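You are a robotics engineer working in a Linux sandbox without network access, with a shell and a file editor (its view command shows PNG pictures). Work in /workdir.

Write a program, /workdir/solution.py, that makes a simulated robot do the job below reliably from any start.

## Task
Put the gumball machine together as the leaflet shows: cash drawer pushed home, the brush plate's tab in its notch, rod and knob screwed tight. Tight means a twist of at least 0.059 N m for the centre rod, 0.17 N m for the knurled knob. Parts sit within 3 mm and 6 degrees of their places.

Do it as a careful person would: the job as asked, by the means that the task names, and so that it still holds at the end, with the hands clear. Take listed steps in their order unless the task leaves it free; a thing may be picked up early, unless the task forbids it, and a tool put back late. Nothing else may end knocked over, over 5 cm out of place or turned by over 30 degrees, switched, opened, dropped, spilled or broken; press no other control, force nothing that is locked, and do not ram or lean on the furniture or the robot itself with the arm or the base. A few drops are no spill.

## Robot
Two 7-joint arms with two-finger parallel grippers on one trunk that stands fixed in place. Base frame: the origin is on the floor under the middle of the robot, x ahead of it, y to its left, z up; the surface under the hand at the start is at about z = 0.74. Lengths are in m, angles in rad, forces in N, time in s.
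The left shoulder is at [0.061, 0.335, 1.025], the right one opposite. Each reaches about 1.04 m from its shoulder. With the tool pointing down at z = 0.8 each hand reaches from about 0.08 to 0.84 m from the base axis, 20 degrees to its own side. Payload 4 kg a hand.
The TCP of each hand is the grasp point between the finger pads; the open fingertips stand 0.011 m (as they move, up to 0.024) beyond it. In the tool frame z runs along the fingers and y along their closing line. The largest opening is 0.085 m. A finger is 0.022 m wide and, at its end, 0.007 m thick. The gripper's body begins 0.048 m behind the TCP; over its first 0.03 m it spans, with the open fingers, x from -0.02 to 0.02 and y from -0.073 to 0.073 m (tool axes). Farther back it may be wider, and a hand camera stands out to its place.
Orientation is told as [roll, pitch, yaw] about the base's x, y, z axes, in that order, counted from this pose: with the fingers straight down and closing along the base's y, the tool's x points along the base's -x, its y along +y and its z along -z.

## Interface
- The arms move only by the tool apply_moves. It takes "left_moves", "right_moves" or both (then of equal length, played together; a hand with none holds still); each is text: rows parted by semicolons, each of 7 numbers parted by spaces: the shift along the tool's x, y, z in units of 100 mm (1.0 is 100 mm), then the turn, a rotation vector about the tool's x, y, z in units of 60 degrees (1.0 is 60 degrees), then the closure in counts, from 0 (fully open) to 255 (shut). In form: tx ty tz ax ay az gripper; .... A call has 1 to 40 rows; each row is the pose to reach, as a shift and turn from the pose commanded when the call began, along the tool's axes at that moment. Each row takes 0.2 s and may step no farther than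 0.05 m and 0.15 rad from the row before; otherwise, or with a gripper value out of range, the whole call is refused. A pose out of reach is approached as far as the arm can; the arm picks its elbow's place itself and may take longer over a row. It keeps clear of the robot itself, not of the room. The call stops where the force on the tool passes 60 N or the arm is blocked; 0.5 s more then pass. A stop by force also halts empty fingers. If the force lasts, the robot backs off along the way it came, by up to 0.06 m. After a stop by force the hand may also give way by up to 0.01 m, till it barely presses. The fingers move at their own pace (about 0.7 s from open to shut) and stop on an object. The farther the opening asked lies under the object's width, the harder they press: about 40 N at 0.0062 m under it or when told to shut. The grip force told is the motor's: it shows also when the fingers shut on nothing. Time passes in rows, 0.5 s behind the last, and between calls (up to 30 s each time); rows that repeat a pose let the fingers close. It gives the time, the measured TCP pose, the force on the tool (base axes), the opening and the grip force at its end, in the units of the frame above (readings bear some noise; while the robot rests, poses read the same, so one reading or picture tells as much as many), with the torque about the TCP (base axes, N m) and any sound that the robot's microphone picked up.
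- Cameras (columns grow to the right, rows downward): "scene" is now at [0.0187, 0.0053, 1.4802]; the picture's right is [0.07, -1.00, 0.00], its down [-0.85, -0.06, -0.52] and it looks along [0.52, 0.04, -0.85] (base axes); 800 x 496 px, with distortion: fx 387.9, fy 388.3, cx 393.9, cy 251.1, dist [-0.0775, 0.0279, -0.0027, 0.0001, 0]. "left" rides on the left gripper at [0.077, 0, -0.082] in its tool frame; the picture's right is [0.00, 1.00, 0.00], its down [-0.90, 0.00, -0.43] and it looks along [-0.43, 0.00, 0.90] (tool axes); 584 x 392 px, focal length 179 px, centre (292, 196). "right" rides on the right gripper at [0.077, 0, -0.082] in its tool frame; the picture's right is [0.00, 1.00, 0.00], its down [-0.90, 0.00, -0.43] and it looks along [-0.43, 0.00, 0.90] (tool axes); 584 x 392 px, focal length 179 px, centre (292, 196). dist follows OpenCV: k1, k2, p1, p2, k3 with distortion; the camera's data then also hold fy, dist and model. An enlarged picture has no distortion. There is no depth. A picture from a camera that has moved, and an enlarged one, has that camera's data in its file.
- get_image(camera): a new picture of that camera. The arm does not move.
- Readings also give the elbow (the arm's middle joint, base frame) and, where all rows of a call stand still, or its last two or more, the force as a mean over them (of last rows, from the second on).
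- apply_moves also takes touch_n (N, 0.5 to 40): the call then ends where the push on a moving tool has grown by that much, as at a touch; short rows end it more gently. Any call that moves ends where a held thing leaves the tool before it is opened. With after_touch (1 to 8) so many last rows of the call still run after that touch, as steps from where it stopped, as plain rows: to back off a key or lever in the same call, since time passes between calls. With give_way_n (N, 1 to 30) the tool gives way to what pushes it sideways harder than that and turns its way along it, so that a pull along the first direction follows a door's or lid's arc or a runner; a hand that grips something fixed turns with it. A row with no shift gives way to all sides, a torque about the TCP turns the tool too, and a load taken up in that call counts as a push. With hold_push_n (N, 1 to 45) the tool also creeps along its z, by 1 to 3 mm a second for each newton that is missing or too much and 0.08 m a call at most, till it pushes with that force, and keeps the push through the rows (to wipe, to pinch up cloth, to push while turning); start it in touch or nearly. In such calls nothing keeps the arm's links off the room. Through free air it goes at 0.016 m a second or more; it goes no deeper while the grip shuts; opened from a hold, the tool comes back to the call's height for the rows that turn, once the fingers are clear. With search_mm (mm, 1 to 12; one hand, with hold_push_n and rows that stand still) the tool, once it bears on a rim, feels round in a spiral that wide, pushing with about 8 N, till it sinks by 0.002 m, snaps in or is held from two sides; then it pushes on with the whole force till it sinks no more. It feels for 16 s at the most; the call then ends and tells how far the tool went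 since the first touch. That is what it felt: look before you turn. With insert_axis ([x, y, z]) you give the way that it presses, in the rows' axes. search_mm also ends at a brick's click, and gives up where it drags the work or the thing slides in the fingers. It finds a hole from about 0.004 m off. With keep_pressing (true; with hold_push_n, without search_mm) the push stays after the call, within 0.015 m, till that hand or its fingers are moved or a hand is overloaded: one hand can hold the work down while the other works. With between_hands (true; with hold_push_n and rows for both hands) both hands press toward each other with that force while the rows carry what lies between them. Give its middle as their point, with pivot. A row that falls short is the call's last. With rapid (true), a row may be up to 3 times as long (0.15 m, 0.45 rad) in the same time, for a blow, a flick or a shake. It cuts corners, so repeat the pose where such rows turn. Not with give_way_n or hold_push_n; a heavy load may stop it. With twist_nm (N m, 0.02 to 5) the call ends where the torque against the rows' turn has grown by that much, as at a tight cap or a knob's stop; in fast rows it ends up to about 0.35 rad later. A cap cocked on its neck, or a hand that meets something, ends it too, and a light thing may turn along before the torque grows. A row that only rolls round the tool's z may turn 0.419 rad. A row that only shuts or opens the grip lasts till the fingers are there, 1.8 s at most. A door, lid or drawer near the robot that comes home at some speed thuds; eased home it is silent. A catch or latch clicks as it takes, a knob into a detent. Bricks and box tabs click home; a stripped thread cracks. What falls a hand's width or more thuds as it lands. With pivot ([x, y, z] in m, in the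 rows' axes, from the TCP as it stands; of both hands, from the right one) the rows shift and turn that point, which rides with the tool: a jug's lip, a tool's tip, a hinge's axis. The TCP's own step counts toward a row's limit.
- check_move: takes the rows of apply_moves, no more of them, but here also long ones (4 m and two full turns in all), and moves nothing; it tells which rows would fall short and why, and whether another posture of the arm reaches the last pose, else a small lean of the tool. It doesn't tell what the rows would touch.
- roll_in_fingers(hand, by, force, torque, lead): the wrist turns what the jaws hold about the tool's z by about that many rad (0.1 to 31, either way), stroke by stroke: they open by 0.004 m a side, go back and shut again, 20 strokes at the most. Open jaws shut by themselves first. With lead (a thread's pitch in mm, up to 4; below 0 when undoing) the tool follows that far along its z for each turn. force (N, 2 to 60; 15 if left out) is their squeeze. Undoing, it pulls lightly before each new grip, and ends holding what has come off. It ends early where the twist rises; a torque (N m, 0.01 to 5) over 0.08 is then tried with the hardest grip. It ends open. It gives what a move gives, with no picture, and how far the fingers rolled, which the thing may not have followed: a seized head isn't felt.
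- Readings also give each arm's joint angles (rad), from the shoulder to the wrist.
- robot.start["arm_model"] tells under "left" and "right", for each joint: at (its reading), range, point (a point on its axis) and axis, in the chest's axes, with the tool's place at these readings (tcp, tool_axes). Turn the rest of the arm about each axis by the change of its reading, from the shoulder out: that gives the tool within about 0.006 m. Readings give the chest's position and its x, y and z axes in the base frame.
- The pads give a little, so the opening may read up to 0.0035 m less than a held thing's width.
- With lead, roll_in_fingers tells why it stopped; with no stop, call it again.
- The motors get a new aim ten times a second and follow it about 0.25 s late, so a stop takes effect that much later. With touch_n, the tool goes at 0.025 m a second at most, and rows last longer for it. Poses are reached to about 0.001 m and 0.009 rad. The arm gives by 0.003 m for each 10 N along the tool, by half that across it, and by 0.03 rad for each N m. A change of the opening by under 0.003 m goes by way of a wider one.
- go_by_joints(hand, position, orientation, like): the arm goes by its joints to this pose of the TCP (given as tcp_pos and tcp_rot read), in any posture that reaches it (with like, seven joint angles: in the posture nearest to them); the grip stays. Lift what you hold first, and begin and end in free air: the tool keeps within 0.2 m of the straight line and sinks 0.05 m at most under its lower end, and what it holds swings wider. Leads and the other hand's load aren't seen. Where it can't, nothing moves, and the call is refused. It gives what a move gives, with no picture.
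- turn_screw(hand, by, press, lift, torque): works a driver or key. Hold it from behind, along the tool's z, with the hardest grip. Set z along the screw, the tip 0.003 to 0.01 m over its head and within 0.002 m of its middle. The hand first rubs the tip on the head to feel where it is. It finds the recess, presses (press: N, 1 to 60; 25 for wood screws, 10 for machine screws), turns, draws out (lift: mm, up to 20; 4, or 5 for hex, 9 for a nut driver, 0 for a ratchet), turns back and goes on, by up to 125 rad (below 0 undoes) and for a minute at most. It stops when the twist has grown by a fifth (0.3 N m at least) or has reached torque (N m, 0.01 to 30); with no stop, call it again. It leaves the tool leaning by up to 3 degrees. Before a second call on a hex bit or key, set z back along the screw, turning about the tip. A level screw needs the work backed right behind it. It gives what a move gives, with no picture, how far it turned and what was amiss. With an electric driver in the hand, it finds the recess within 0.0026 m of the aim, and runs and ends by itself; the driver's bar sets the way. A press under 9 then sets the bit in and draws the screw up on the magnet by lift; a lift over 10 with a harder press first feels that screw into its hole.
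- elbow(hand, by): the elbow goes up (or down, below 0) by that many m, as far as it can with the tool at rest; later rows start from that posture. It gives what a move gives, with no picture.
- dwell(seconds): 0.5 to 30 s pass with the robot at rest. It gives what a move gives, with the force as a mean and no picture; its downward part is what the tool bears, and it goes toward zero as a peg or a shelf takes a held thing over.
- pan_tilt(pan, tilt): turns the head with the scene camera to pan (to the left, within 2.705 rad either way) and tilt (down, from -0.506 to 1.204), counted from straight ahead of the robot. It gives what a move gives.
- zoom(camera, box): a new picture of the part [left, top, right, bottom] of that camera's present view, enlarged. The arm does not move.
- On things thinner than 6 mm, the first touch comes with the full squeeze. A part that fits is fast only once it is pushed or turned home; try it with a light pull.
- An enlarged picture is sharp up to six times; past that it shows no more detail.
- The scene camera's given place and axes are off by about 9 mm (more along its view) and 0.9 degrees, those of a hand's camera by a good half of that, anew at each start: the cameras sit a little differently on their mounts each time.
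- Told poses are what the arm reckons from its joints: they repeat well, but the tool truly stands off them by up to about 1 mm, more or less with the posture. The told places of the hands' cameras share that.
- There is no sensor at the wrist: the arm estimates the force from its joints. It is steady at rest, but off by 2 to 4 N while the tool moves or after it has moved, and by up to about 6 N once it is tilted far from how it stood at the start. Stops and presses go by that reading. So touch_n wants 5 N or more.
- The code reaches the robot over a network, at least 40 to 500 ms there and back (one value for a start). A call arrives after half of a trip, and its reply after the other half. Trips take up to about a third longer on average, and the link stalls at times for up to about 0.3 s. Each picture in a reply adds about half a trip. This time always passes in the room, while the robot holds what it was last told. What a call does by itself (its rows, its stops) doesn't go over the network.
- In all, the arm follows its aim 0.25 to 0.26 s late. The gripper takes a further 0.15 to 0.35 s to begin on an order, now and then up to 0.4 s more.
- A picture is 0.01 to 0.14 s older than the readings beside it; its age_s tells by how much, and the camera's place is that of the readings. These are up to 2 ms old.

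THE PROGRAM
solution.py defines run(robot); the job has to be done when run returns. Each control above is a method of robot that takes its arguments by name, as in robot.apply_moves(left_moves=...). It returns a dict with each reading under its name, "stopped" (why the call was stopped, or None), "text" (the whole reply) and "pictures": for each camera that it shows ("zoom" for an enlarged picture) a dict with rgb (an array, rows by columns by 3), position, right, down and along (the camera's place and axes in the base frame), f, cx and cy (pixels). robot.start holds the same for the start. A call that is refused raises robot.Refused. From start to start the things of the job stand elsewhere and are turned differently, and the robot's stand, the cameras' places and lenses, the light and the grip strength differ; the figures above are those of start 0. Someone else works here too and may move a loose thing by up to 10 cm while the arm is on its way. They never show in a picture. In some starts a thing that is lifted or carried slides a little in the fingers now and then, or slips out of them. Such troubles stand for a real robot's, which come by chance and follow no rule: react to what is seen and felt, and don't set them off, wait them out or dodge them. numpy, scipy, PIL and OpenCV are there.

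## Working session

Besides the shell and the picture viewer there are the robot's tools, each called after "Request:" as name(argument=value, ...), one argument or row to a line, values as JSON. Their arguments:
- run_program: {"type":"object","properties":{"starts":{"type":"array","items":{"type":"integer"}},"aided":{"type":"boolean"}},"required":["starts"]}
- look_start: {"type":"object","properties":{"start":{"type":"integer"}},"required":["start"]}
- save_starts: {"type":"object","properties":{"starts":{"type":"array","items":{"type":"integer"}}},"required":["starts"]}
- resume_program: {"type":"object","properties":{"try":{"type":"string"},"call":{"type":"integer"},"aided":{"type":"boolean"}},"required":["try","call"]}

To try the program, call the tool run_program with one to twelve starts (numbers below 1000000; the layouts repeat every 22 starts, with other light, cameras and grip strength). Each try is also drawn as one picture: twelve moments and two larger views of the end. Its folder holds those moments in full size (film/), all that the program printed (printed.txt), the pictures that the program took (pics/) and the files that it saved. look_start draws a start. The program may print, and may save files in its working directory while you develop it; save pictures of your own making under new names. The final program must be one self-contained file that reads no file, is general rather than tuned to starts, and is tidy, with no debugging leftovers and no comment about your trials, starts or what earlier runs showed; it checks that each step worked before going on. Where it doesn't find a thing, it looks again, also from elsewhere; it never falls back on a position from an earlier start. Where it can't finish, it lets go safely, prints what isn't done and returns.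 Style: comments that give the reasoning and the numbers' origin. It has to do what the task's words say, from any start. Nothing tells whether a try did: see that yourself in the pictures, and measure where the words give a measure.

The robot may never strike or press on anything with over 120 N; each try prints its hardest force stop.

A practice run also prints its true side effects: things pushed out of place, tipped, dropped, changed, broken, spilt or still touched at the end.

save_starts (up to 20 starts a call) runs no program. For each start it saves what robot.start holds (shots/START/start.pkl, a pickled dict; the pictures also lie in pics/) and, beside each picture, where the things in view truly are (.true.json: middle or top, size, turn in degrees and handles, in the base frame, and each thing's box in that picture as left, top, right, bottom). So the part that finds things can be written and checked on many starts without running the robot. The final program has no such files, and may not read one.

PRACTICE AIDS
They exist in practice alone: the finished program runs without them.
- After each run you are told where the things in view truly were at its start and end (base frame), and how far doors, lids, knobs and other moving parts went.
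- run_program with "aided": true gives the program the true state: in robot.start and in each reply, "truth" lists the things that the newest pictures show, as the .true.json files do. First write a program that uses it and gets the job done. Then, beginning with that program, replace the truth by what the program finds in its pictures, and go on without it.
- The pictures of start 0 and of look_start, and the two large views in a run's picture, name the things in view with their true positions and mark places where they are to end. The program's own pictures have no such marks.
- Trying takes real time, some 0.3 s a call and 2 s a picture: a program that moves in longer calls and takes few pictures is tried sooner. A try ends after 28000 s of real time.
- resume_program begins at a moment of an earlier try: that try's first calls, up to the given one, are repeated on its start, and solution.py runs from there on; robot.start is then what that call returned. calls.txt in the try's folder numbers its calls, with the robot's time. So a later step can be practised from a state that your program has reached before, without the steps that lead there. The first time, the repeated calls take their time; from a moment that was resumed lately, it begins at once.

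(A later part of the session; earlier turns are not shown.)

View /workdir/pics/m1.png

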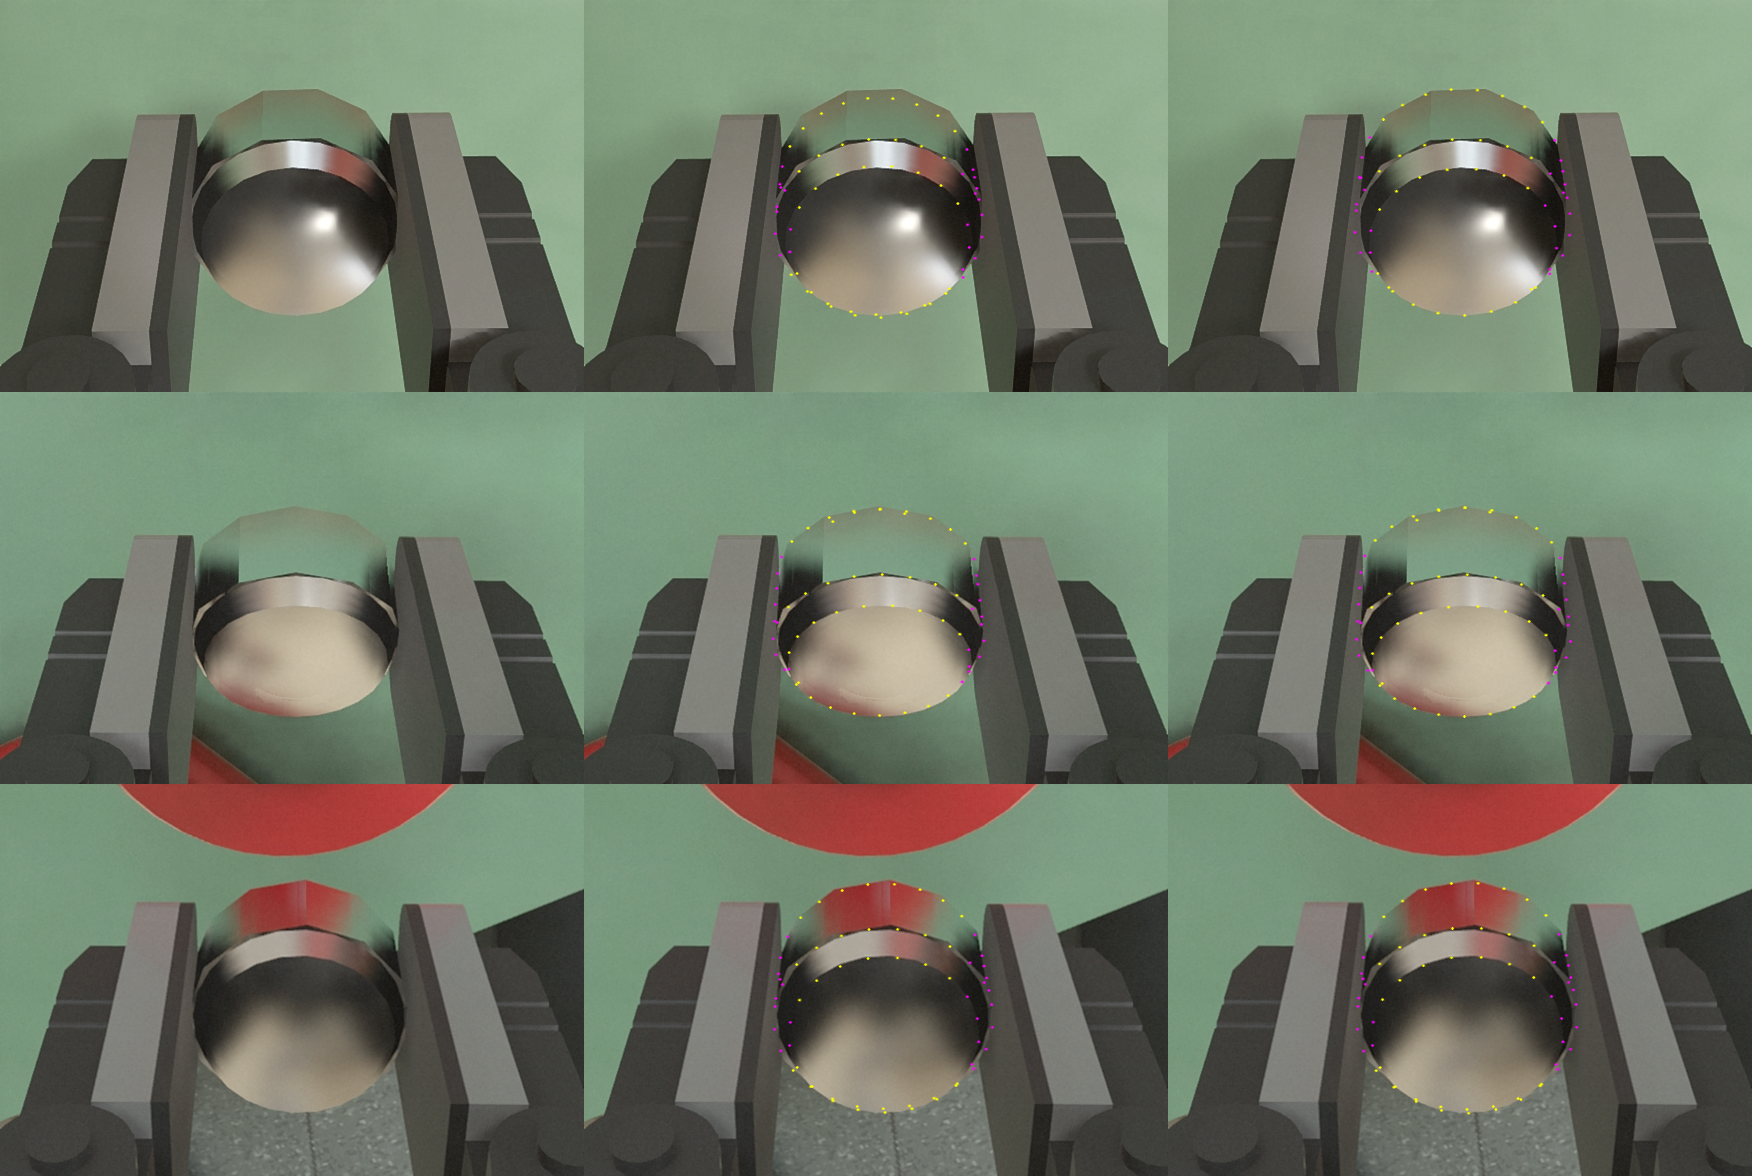

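```bash
cd /workdir; ls; ls src dev; wc -l src/*; cat dev/mk.sh; cat dev/hook.py
```

```text
dev
pics
runs
shots
solution.py
src
start0
dev:
e1.py
e10.py
e11.py
e12.py
e2.py
e3.py
e4.py
e5.py
e6.py
e7.py
e8.py
e9.py
ed.py
edit_a.py
edit_b.py
edit_c.py
edit_d.py
edit_e.py
edit_f.py
edit_g.py
edit_h.py
g1.py
g2.py
g3.py
g4.py
g5.py
hook.py
kin.py
lay.py
lib0.py
lib1.py
lib2.py
lv.py
maps.pkl
meas.py
mk.sh
models.py
mos.py
p1.py
p2.py
src_021
src_mid
t1.py
t2.py
t3.py
t4.py
t5.py
t6.py
t7.py
t8.py
t9.py
v1.py
v10.py
v11.py
v12.py
v13.py
v2.py
v3.py
v4.py
v5.py
v6.py
v7.py
v8.py
v9.py
vt.py
x1.py
x2.py
x3.py

src:
s1_base.py
s2_shapes.py
s3_view.py
s4_find.py
s5_arm.py
s6_plan.py
s7_scout.py
s8_job.py
   103 src/s1_base.py
   190 src/s2_shapes.py
   211 src/s3_view.py
   155 src/s4_find.py
   221 src/s5_arm.py
   446 src/s6_plan.py
   314 src/s7_scout.py
   431 src/s8_job.py
  2071 total
#!/bin/sh
cd /workdir; cat src/s?_*.py > solution.py; [ "$1" = final ] || cat dev/hook.py $1 >> solution.py; python3 -m pyflakes solution.py 2>/dev/null; python3 -c "import solution"; wc -l solution.py


# ======== DEV HOOK
import time as _t, pickle as _p, traceback as _tb
np.set_printoptions(precision=1, suppress=True, linewidth=200)
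_TR = {}; _STATES = {}; _LOG = []; _S = dict(n=0, clock=0, t0=_t.time())
def _tpose(t):
    n = t['name'].split()[-1]; y = np.radians(t['yaw']); c = np.array(t['centre'])
    c = c + {'body': .006, 'plate': .0027}.get(n, 0) * unit(y + np.pi / 2)
    return upright(c, y, t['foot_top_z'][0])
def _err(name, pose):
    t = _TR.get(name)
    if not t: return ''
    T = _tpose(t); per = SHAPES[name].period
    return 'err %s%s tt%s' % ((pose - T)[:3, 3] * 1000, ' y%.1f' % np.degrees(wrap(yaw_of(pose) - yaw_of(T), per)) if per else '', t.get('tilt'))
def _say(*a): print('[%d %.0fs]' % (_S['n'], _S['clock']), *a)
class _Robot:
    def __init__(s, r): s.r = r; s.start = r.start; s.Refused = r.Refused
    def __getattr__(s, k):
        def call(**kw):
            rep = getattr(s.r, k)(**kw); _S['n'] += 1; _S['clock'] = rep.get('clock', _S['clock']); _S['rep'] = rep
            for t in rep.get('truth') or []:
                nm = t['name'].split()[-1]; old = _TR.get(nm); _TR[nm] = t
                if old and nm in SHAPES and nm not in _S.setdefault('handled', set()) and not any(a.load == nm for a in _S['job'].arms) and norm(np.subtract(old['centre'], t['centre'])) > .003:
                    _say('  MOVED', nm, np.subtract(t['centre'], old['centre']) * 1000, 'yaw', t['yaw'] - old['yaw'], 'tilt', t.get('tilt'))
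                if k == 'zoom' and not any(a.load == nm for a in _S['job'].arms): _S.setdefault('handled', set()).discard(nm)
            for a in _S['job'].arms if 'job' in _S else []:
                if a.load: _S.setdefault('handled', set()).update([a.load] + (_S['job'].mounted if a.load == 'body' else []))
            snd = [l for l in rep['text'].split('\n') if 'sound' in l.lower() or 'microphone' in l.lower()]
            if snd or rep.get('stopped') and 'as much as was asked' not in rep['stopped'] and 'twist' not in rep['stopped']: _say('  !', k, rep.get('stopped'), snd)
            if 'job' in _S:
                j = _S['job']
                _STATES[_S['n']] = _p.dumps(({a: b for a, b in vars(j).items() if a not in ('robot', 'arms', 'planner', 'close_ups')},
                    [{a: b for a, b in vars(m).items() if a not in ('robot', 'whole_picture')} for m in j.arms]))
            if k == 'zoom':
                pic = rep['pictures']['zoom']; _S['pic'] = _S['n']
                _LOG.append(dict(n=_S['n'], cam=kw['camera'], truth=rep.get('truth'), pic={**{a: b for a, b in pic.items() if a != 'rgb'}}))
            return rep
        return call
def _wrap(cls, name, after=None, before=None):
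    old = getattr(cls, name)
    def new(self, *a, **k):
        if before: before(self, *a, **k)
        r = old(self, *a, **k)
        if after: after(self, r, *a, **k)
        return r
    setattr(cls, name, new)
def _viewed(arm, v, pts):
    _LOG[-1].update(told=v.told, mount=arm.mount.copy(), tool=arm.tool.copy(), opening=arm.opening, load=arm.load, held=arm.held, things=dict(_S['job'].things), why=_tb.extract_stack()[-3].name)
_wrap(Arm, 'view', _viewed)
def _matched(v, r, shape, pose):
    why = _tb.extract_stack()[-3].name
    if why in ('candidates', 'survey', 'calibrate_scene', 'locate'): return
    name = [n for d in (SHAPES, MOUNTED) for n, s in d.items() if s is shape][0]
    _LOG[-1].setdefault('fits', []).append((name, shape is not SHAPES[name], pose))
    if why != 'calibrate' or r[0] < .5: _say(' ', why, name, 'm %.2f/%.2f' % r, 'lean %.1f' % np.degrees(lean_of(pose)), _err(name, pose))
_wrap(View, 'match', _matched)
_wrap(Job, 'calibrate', lambda j, r, arm: _say('calibrated', arm.side, arm.mount * 1000))
_wrap(Job, 'calibrate_scene', lambda j, r: _say('scene', j.scene_mount * 1000, '|', ' '.join('%s %s' % (n, _err(n, T)[4:].split(' tt')[0]) for n, T in j.things.items())))
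_wrap(Job, 'grasp', lambda j, r, n, p: _say('  opening %.1f' % (p.arm.opening * 1000)), lambda j, n, p: _say('GRASP', n, p.arm.side, 'h %.2f t %.2f cost %.2f' % (p.grip[3], p.grip[4], p.cost)))
_wrap(Job, 'lower', lambda j, r, arm, g, *u, **k: _say('  lowered short %.1f' % (r * 1000), 'off', ((arm.tool @ arm.held) - g)[:2, 3] * 1000, 'F', np.array(_S['rep'][arm.side + '_ft_force'])))
_wrap(Arm, 'press', lambda a, r, *x, **k: _say('  pressed, foot z %.1f' % (((a.tool @ a.held)[2, 3] - TABLE) * 1000)))
_wrap(Job, 'drawer_gap', lambda j, r, arm: _say('  gap %.1f' % (r * 1000)))
_wrap(Job, 'set_aside', None, lambda j, n, l, s: _say('ASIDE', n))
_wrap(Job, 'slide_body', None, lambda j, s: _say('SLIDE', (s - j.things['body'])[:2, 3] * 1000))
_wrap(Job, 'inspect', lambda j, r, n, g: (not r or n in ('body', 'plate')) and _say('  inspected', n, r, _err(n, j.things[n]) if r else ''))
_wrap(Job, 'put_back', None, lambda j, a: _say('PUT BACK', a.load))
_wrap(Job, 'hunt', None, lambda j, n: _say('HUNT', n))
_wrap(Arm, 'roll', lambda a, r, *x: _say('  rolled', r, 'z %.1f' % ((a.real[2] - TABLE) * 1000)))
_wrap(Job, '__init__', lambda j, r, rb: _S.update(job=j))
_run = run
def run(robot):
    try: _run(_Robot(robot))
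    except Exception: print(_tb.format_exc())
    _p.dump(_LOG, open('log.pkl', 'wb')); _p.dump(_STATES, open('states.pkl', 'wb'))
    _say('END real %.0fs cpu %.0fs' % (_t.time() - _S['t0'], _t.process_time()))

def _resume(robot, run, n, **given):
    """A job in the state that it had after call n (a zoom) of that run."""
    import glob, os
    d = '/workdir/runs/' + run; L = _p.load(open(d + '/log.pkl', 'rb'))
    files = sorted(glob.glob(d + '/pics/*_zoom.png'), key=lambda f: int(f.split('/')[-1].split('_')[0]))
    st = _p.load(open('/workdir/shots/0/start.pkl', 'rb'))
    r = _Robot(robot); _S['n'] = n
    r.start = dict(robot.start); r.start['pictures'] = {c: robot.get_image(camera=c)['pictures'][c] for c in ('left', 'right')}
    job = Job(r)
    if os.path.exists(d + '/states.pkl'):
        a, b = _p.loads(_p.load(open(d + '/states.pkl', 'rb'))[n]); vars(job).update(a)
        for arm, x in zip(job.arms, b): vars(arm).update(x); arm.read(robot.start)
    else:
        for arm in job.arms:
            e = [e for e in L if e['cam'] == arm.side and e['n'] <= n][-1]
            arm.mount, arm.calibrated = e['mount'], True
            if e['n'] == n: arm.load, arm.held, job.things = e['load'], e['held'], dict(e['things'])
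            arm.closure = 255 if arm.load else int(np.clip(round((0.0853 - arm.opening) / 0.000335), 0, 255))
            if norm(arm.pose[:3] - arm.parking[:3]) < .005: arm.pose = arm.parking
        line = [l for l in open(d + '/printed.txt') if ' scene [' in l][0]
        job.scene_mount = np.array(line.split('scene [')[1].split(']')[0].split(), float) / 1000; job.scene_error = 0.; job.prepared = True
    vars(job).update(given)
    sc = [(e, f) for e, f in zip(L, files) if e['cam'] == 'scene' and e['n'] <= n]
    if sc:
        e, f = sc[-1]; pic = dict(e['pic'], rgb=cv2.imread(f)[:, :, ::-1].copy())
        job.chart(View(pic, camera_of(pic), job.scene_mount))
    return job
def _dev(f):
    def run(robot):
        try: f(robot)
        except Exception: print(_tb.format_exc())
        _p.dump(_LOG, open('log.pkl', 'wb')); _p.dump(_STATES, open('states.pkl', 'wb'))
        _say('END real %.0fs cpu %.0fs' % (_t.time() - _S['t0'], _t.process_time()))
    return run
```

```bash
cd /workdir; cat src/s1*.py src/s2*.py
```

```text
"""Puts the gumball machine together.

The leaflet's order is drawer, wheel, brush plate, rod, globe, top ring, lid, knob.

Seeing:   every part is a small model of its edges. The scene camera finds the parts roughly.
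          The hand cameras, whose mounts are first measured on a part, fit the edges to a few
          tenths of a millimetre: on the table, in the fingers and on the machine.
Planning: for each part a hand, a grip and a way are chosen that are in reach and clear of the
          other things. Where there is none, the part is first set down at a better place. The
          body is slid nearer if a hand could not work over it.
Mounting: parts go on by touch. Depth and a picture have to agree that a part is home before
          the next one is fetched.
Mishaps:  a part that has been moved, or has slipped out of the fingers, is looked for again. If
          it has tipped over, it is stood up before it is mounted.

Lengths are in m and angles in rad, but for the part models, which are in mm.
"""
from collections import namedtuple
from contextlib import suppress
from copy import copy
from functools import cached_property
from itertools import product

import cv2
import numpy as np
from scipy.optimize import least_squares
from scipy.spatial.transform import Rotation

TABLE = 0.740       # height of the table top
MM = 0.001
UP = np.array([0.0, 0.0, 1.0])
LEVEL = 0.045       # a part that leans less counts as level: under half of the 6 degrees allowed
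TIPPED = 0.6        # one that leans more has tipped over
norm = np.linalg.norm


class Setback(Exception):
    """A step has failed, and may be tried again after a new look. lost: a thing whose place is no
    longer known. dropped: its last frame, if it may have fallen or tipped from there."""

    def __init__(self, text, lost=None, dropped=None):
        super().__init__(text)
        self.lost, self.dropped = lost, dropped


class GiveUp(Exception):
    """The job cannot go on."""


def wrap(angle, period=2 * np.pi):
    return (angle + period / 2) % period - period / 2


def unit(angle):
    """The level direction at this angle (or directions, at these angles)."""
    return np.stack([np.cos(angle), np.sin(angle), np.zeros_like(angle)], axis=-1)


def spin(rotvec):
    return cv2.Rodrigues(np.asarray(rotvec, float))[0]


def frame(origin, axes):
    result = np.eye(4)
    result[:3, :3], result[:3, 3] = axes, origin
    return result


def upright(xy, yaw=0.0, z=TABLE):
    """The frame of a part that stands level. Its origin is the middle of its foot."""
    return frame([xy[0], xy[1], z], spin(UP * yaw))


def moved(pose, change):
    """The frame, shifted by change[:3] and turned about its origin by change[3:] (base axes)."""
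    return frame(pose[:3, 3] + change[:3], spin(change[3:]) @ pose[:3, :3])


def turned(pose, point, rotvec):
    """The frame, turned about this point."""
    return frame(point, spin(rotvec)) @ frame(-point, np.eye(3)) @ pose


def put(pose, points):
    return points @ pose[:3, :3].T + pose[:3, 3]


def yaw_of(pose):
    return np.arctan2(pose[1, 0] - pose[0, 1], pose[0, 0] + pose[1, 1])


def lean_of(pose):
    return np.arccos(np.clip(pose[2, 2], -1, 1))


def apart(a, b):
    """The level distance between two frames."""
    return norm(a[:2, 3] - b[:2, 3])


def corners(x0, x1, y0, y1, z0, z1):
    return np.array(list(product((x0, x1), (y0, y1), (z0, z1))), float)


# ---------------------------------------------------------------- the parts

def arc(radius, z, first=0, last=360, step=3):
    """Points and directions of a level circle or a piece of one."""
    count = max(int(np.radians(last - first) * radius / step), (last - first) // 30, 2)
    angles = np.radians(first + (last - first) * (np.arange(count) + 0.5) / count)
    return np.c_[radius * unit(angles) + z * UP, unit(angles + np.pi / 2)]


def line(*stops, step=3):
    """Points and directions of straight edges from stop to stop."""
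    pieces = []
    for a, b in zip(np.array(stops, float), np.array(stops[1:], float)):
        count = max(2, int(norm(b - a) / step))
        along = (np.arange(count)[:, None] + 1) / (count + 1)
        pieces.append(np.c_[a + (b - a) * along, np.tile((b - a) / norm(b - a), (count, 1))])
    return np.vstack(pieces)


def oblong(x0, x1, y0, y1, z):
    return line((x0, y0, z), (x1, y0, z), (x1, y1, z), (x0, y1, z), (x0, y0, z))


def hexagon(radius, z):
    return line(*(radius * unit(np.radians(30 + 60 * np.arange(7.0))) + z * UP), step=1.5)


class Shape:
    """What a camera can see of a part, in the part's own frame.

    edges:  arcs and lines.
    walls:  (radius, bottom, top) of round walls, whose outline depends on the viewpoint.
    ball:   (radius, middle's height, bottom, top) of a round belly, likewise.
    tubes:  (inner radius, outer radius, bottom, top), and
    blocks: (x0, x1, y0, y1, bottom, top): the solids that hide edges behind them.
    period: the turn after which it looks the same; 0 for any turn.
    flip:   the x about which it looks nearly the same after half a turn, if any.
    colour: its class in View.colours, and patch: (radius, height) of a disc that shows it.
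    falls:  the leans in which it may come to lie after a fall, and can be stood up from.
    faint:  how clearly its edges show, if less than those of the others.
    """

    def __init__(self, edges, walls=(), ball=None, tubes=(), blocks=(), period=0.0,
                 flip=None, colour=None, patch=None, falls=(), faint=1.0):
        self.fixed, self.walls, self.ball = np.vstack(edges), walls, ball
        self.tubes, self.blocks, self.period = tubes, blocks, period
        self.flip, self.colour, self.patch, self.faint = flip, colour, patch, faint
        circle = unit(np.arange(16) * np.pi / 8)
        self.solids = [corners(*block) * MM for block in blocks]
        self.solids += [np.r_[r * circle + low * UP, r * circle + high * UP] * MM
                        for *_, r, low, high in (*tubes, *walls * bool(ball))]
        if ball:
            radius, middle, low, high = ball
            self.solids.append(np.vstack([np.sqrt(radius ** 2 - (z - middle) ** 2) * circle + z * UP
                                          for z in np.linspace(low, high, 10)]) * MM)
        self.hull = np.vstack(self.solids)
        self.height = self.hull[:, 2].max()
        self.radius = norm(self.hull[:, :2], axis=1).max()
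        self.middle = self.height / 2 * UP
        self.rests = [self.laid(spin([0, lean, 0])) for lean in (0, *falls)]
        # For planning, upright columns: middle x and y, half length and width, rounding, top.
        columns = [((x0 + x1) / 2, (y0 + y1) / 2, (x1 - x0) / 2, (y1 - y0) / 2, 0, top)
                   for x0, x1, y0, y1, _, top in blocks]
        columns += [(0, 0, 0, 0, r, top) for *_, r, _, top in (*tubes, *walls)]
        if ball:
            columns += [(0, 0, 0, 0, ball[0] * np.cos(a), ball[1] + ball[0] * np.sin(a + 0.35))
                        for a in (0, 0.35, 0.7)]
        self.columns = np.array(columns) * MM

    def laid(self, axes):
        """The part's frame when it rests with these axes on the ground, its middle over the origin."""
        return frame(-axes @ self.middle * [1, 1, 0] - (self.hull @ axes[2]).min() * UP, axes)

    def ground(self, pose):
        """The level frame under the part's middle, at the height of its lowest point."""
        return upright(put(pose, self.middle), z=put(pose, self.hull)[:, 2].min())

    def strip(self, direction, reach):
        """The shape without the edges that lie farther than this (mm) from its axis, that way."""
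        shape = copy(self)
        shape.fixed = self.fixed[abs(self.fixed[:, :3] @ direction) < reach]
        return shape

    def edges(self, pose, camera):
        """The points and directions (own frame, m) of the edges that the camera's place sees."""
        eye = (camera - pose[:3, 3]) @ pose[:3, :3] / MM
        found = [self.fixed]
        for radius, low, high in self.walls:
            if norm(eye[:2]) > radius:
                for side in (-1, 1):
                    foot = radius * unit(np.arctan2(eye[1], eye[0])
                                         + side * np.arccos(radius / norm(eye[:2])))
                    found.append(line(foot + low * UP, foot + high * UP))
        if self.ball:
            radius, middle, low, high = self.ball
            sight = eye - middle * UP
            share = radius / norm(sight)
            axes = np.linalg.svd(sight[None])[2][[1, 2, 0]]
            ring = arc(radius * np.sqrt(1 - share ** 2), 0)
            ring = np.c_[ring[:, :3] @ axes + sight * share ** 2 + middle * UP, ring[:, 3:] @ axes]
            found.append(ring[(ring[:, 2] > low) & (ring[:, 2] < high)])
        found = np.vstack(found)
        rays = eye - found[:, :3]
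        rays /= norm(rays, axis=1, keepdims=True)
        x, y, z = (found[:, None, :3] + rays[:, None] * np.geomspace(1.5, 130, 40)[:, None]).T
        r = np.hypot(x, y)
        skin = 0.4      # so that an edge isn't hidden by the solid that it belongs to
        hidden = np.zeros(x.shape, bool)
        for inner, outer, low, high in self.tubes:
            hidden |= ((r > inner + skin * (inner > 0)) & (r < outer - skin)
                       & (z > low) & (z < high - skin))
        for x0, x1, y0, y1, low, high in self.blocks:
            hidden |= ((x > x0 + skin) & (x < x1 - skin) & (y > y0 + skin) & (y < y1 - skin)
                       & (z > low) & (z < high - skin))
        # An edge seen nearly end on is short in the picture, so its points are thinned out.
        crowded = np.arange(len(found)) * 0.618 % 1 > 1.5 * norm(np.cross(rays, found[:, 3:]), axis=1)
        found = found[~hidden.any(axis=0) & ~crowded]
        return found[:, :3] * MM, found[:, 3:]


# All sizes are measured in hand-camera pictures. Chrome sides mirror the table, so chrome parts
# are known mainly by their top edges.
SHAPES = dict(
    # The body's x points out of the drawer's slot, its -y to the notch and the coin handle.
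    body=Shape([arc(48, 100.7), arc(42.6, 98.9),                                # chrome rim
                arc(37.3, 93.7, -80, 260),                                      # ledge, with the notch
                oblong(-49.5, 49.5, -49.5, 49.5, 77.3), oblong(-57.2, 57.2, -57.2, 57.2, 11),
                line((49.5, -26.5, 13), (49.5, -26.5, 36), (49.5, 26.5, 36), (49.5, 26.5, 13)),   # slot
                line((-28.7, -52.8, 34), (28.7, -52.8, 34), (28.7, -52.8, 75.7),
                     (-28.7, -52.8, 75.7), (-28.7, -52.8, 34)),                 # coin plate
                oblong(-18.6, 18.6, -69.5, -62, 57.5)],                         # coin handle
               tubes=[(37.3, 48, 77, 94), (42.7, 48, 94, 100)],
               blocks=[(-57.5, 57.5, -57.5, 57.5, 0, 11), (-49.5, 49.5, -49.5, 49.5, 0, 77),
                       (-18.6, 18.6, -69.5, -62, 47, 57)],
               period=2 * np.pi, colour='red', patch=(55, 45)),
    # The drawer's x points to its handle.
    drawer=Shape([line((25.8, -24.7, 21.6), (-50, -24.7, 21.6)), line((25.8, 24.7, 21.6), (-50, 24.7, 21.6)),
                  line((-52, -22.7, 20), (-52, 22.7, 20)),
                  line((25.8, -22.1, 21.6), (-48, -22.1, 21.6), (-48, 22.1, 21.6), (25.8, 22.1, 21.6)),
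                  line((25.8, -24.7, 0), (-52, -24.7, 0), (-52, 24.7, 0), (25.8, 24.7, 0)),
                  oblong(25.8, 28.3, -27.8, 27.8, 24.9),
                  line((28.3, -27.8, 24.9), (28.3, -27.8, 0), (28.3, 27.8, 0), (28.3, 27.8, 24.9)),
                  line((28.3, -6, 20.4), (51, -6, 20.4), (51, 6, 20.4), (28.3, 6, 20.4))],
                 blocks=[(-52, 25.8, -24.7, 24.7, 0, 21), (25.8, 28.3, -27.8, 27.8, 0, 24.9),
                         (28.3, 52, -6, 6, 4, 20)],
                 period=2 * np.pi, flip=-12, colour='black', patch=(27, 12)),
    wheel=Shape([arc(36.55, 11), arc(36.55, 0), arc(12, 25.5), arc(7.4, 25.5)],
                tubes=[(0, 36.5, 0, 11), (7.4, 12, 11, 25.5)], colour='white', patch=(35, 11)),
    # The plate's -y points to its tab.
    plate=Shape([arc(36.4, 3, -80, 260), arc(32.2, 3, -18, 198), arc(16.5, 14.1), arc(12.4, 14.1),
                 line((-5.3, -36, 3), (-5.3, -42, 3), (5.3, -42, 3), (5.3, -36, 3)),
                 line((17, -6.1, 3), (30, -10.8, 3)), line((-17, -6.1, 3), (-30, -10.8, 3))],
                tubes=[(32.3, 36.4, 0, 3), (12.4, 16.5, 0, 14)],
                period=2 * np.pi, colour='pale', patch=(35, 3)),
    rod=Shape([arc(2, 135, step=0.6), hexagon(6.85, 106), hexagon(6.85, 0),
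               *(line(6.85 * unit(a), 6.85 * unit(a) + 106 * UP, step=4) for a in np.radians(30 + 60 * np.arange(6)))],
              walls=[(3, 107, 134)], tubes=[(0, 6.1, 0, 106), (0, 3, 106, 135)],
              period=np.pi / 3, colour='other', patch=(30, 60), falls=[np.pi / 2]),
    block=Shape([oblong(-35, 35, -30, 30, 11.7), oblong(-35, 35, -30, 30, 0)],
                blocks=[(-35, 35, -30, 30, 0, 11.7)], period=np.pi, colour='wood', patch=(32, 12)),
    # A globe that has tipped over rests on its belly and the rim of its neck.
    globe=Shape([arc(26.1, 111.5), arc(23, 113), arc(39, 0.3)],
                walls=[(41.5, 0, 8), (26.1, 100, 113)], ball=(57.7, 47.8, 8, 98),
                colour='glass', patch=(52, 48), falls=[2.16], faint=0.8),
    ring=Shape([arc(29.8, 13), arc(29.8, 0), arc(21.9, 13), arc(12, 13), arc(8.1, 13)],
               walls=[(29.8, 0, 13)], tubes=[(22, 29.8, 0, 13)], colour='black', patch=(29, 10)),
    lid=Shape([arc(33.9, 5.9), arc(33.9, 0), arc(11, 26), arc(3.6, 26)],
              tubes=[(0, 34, 0, 6), (0, 29, 6, 11), (0, 21, 11, 15), (0, 11, 15, 26)],
              colour='red', patch=(33, 8)),
    knob=Shape([arc(12.28, 4.1), arc(12.28, 14.1), arc(10.45, 16.9), arc(8, 0), arc(3.15, 0, step=1)],
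               walls=[(12.28, 4.1, 14.1)], tubes=[(0, 8, 0, 4.6), (0, 12.3, 4.1, 14.1), (0, 10.5, 13.6, 17.3)],
               colour='pale', patch=(11, 16), falls=[np.pi / 2, np.pi]))
# What still shows of a part once it is in the machine.
MOUNTED = dict(
    SHAPES,
    drawer=Shape([oblong(25.8, 28.3, -27.8, 27.8, 24.9),
                  line((28.3, -27.8, 24.9), (28.3, -27.8, 0), (28.3, 27.8, 0), (28.3, 27.8, 24.9)),
                  line((28.3, -6, 20.4), (51, -6, 20.4), (51, 6, 20.4), (28.3, 6, 20.4))],
                 blocks=[(25.8, 28.3, -27.8, 27.8, 0, 24.9), (28.3, 52, -6, 6, 4, 20)], period=2 * np.pi),
    wheel=Shape([arc(36.55, 11), arc(12, 25.5), arc(7.4, 25.5)],
                tubes=[(7.4, 12, 11, 25.5), (37.3, 48, 0, 16), (42.7, 48, 16, 22)]),
    rod=Shape([arc(2, 135, step=1), hexagon(6.85, 106)], walls=[(3, 107, 134)],
              tubes=[(0, 6.1, 0, 106), (0, 3, 106, 135)], period=np.pi / 3, faint=0.7))
# The top of the body's coin handle, and the air on both sides of it.
HANDLE, FLANKS = (Shape([line((x0, y, 57.5), (x1, y, 57.5)) for x0, x1 in spans for y in (-64, -66, -68)],
                        tubes=SHAPES['body'].tubes, blocks=SHAPES['body'].blocks[:2])
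                  for spans in ([(-17, 17)], [(-34, -22), (22, 34)]))
PEG = 0.012     # the rod stands this high on its block
```

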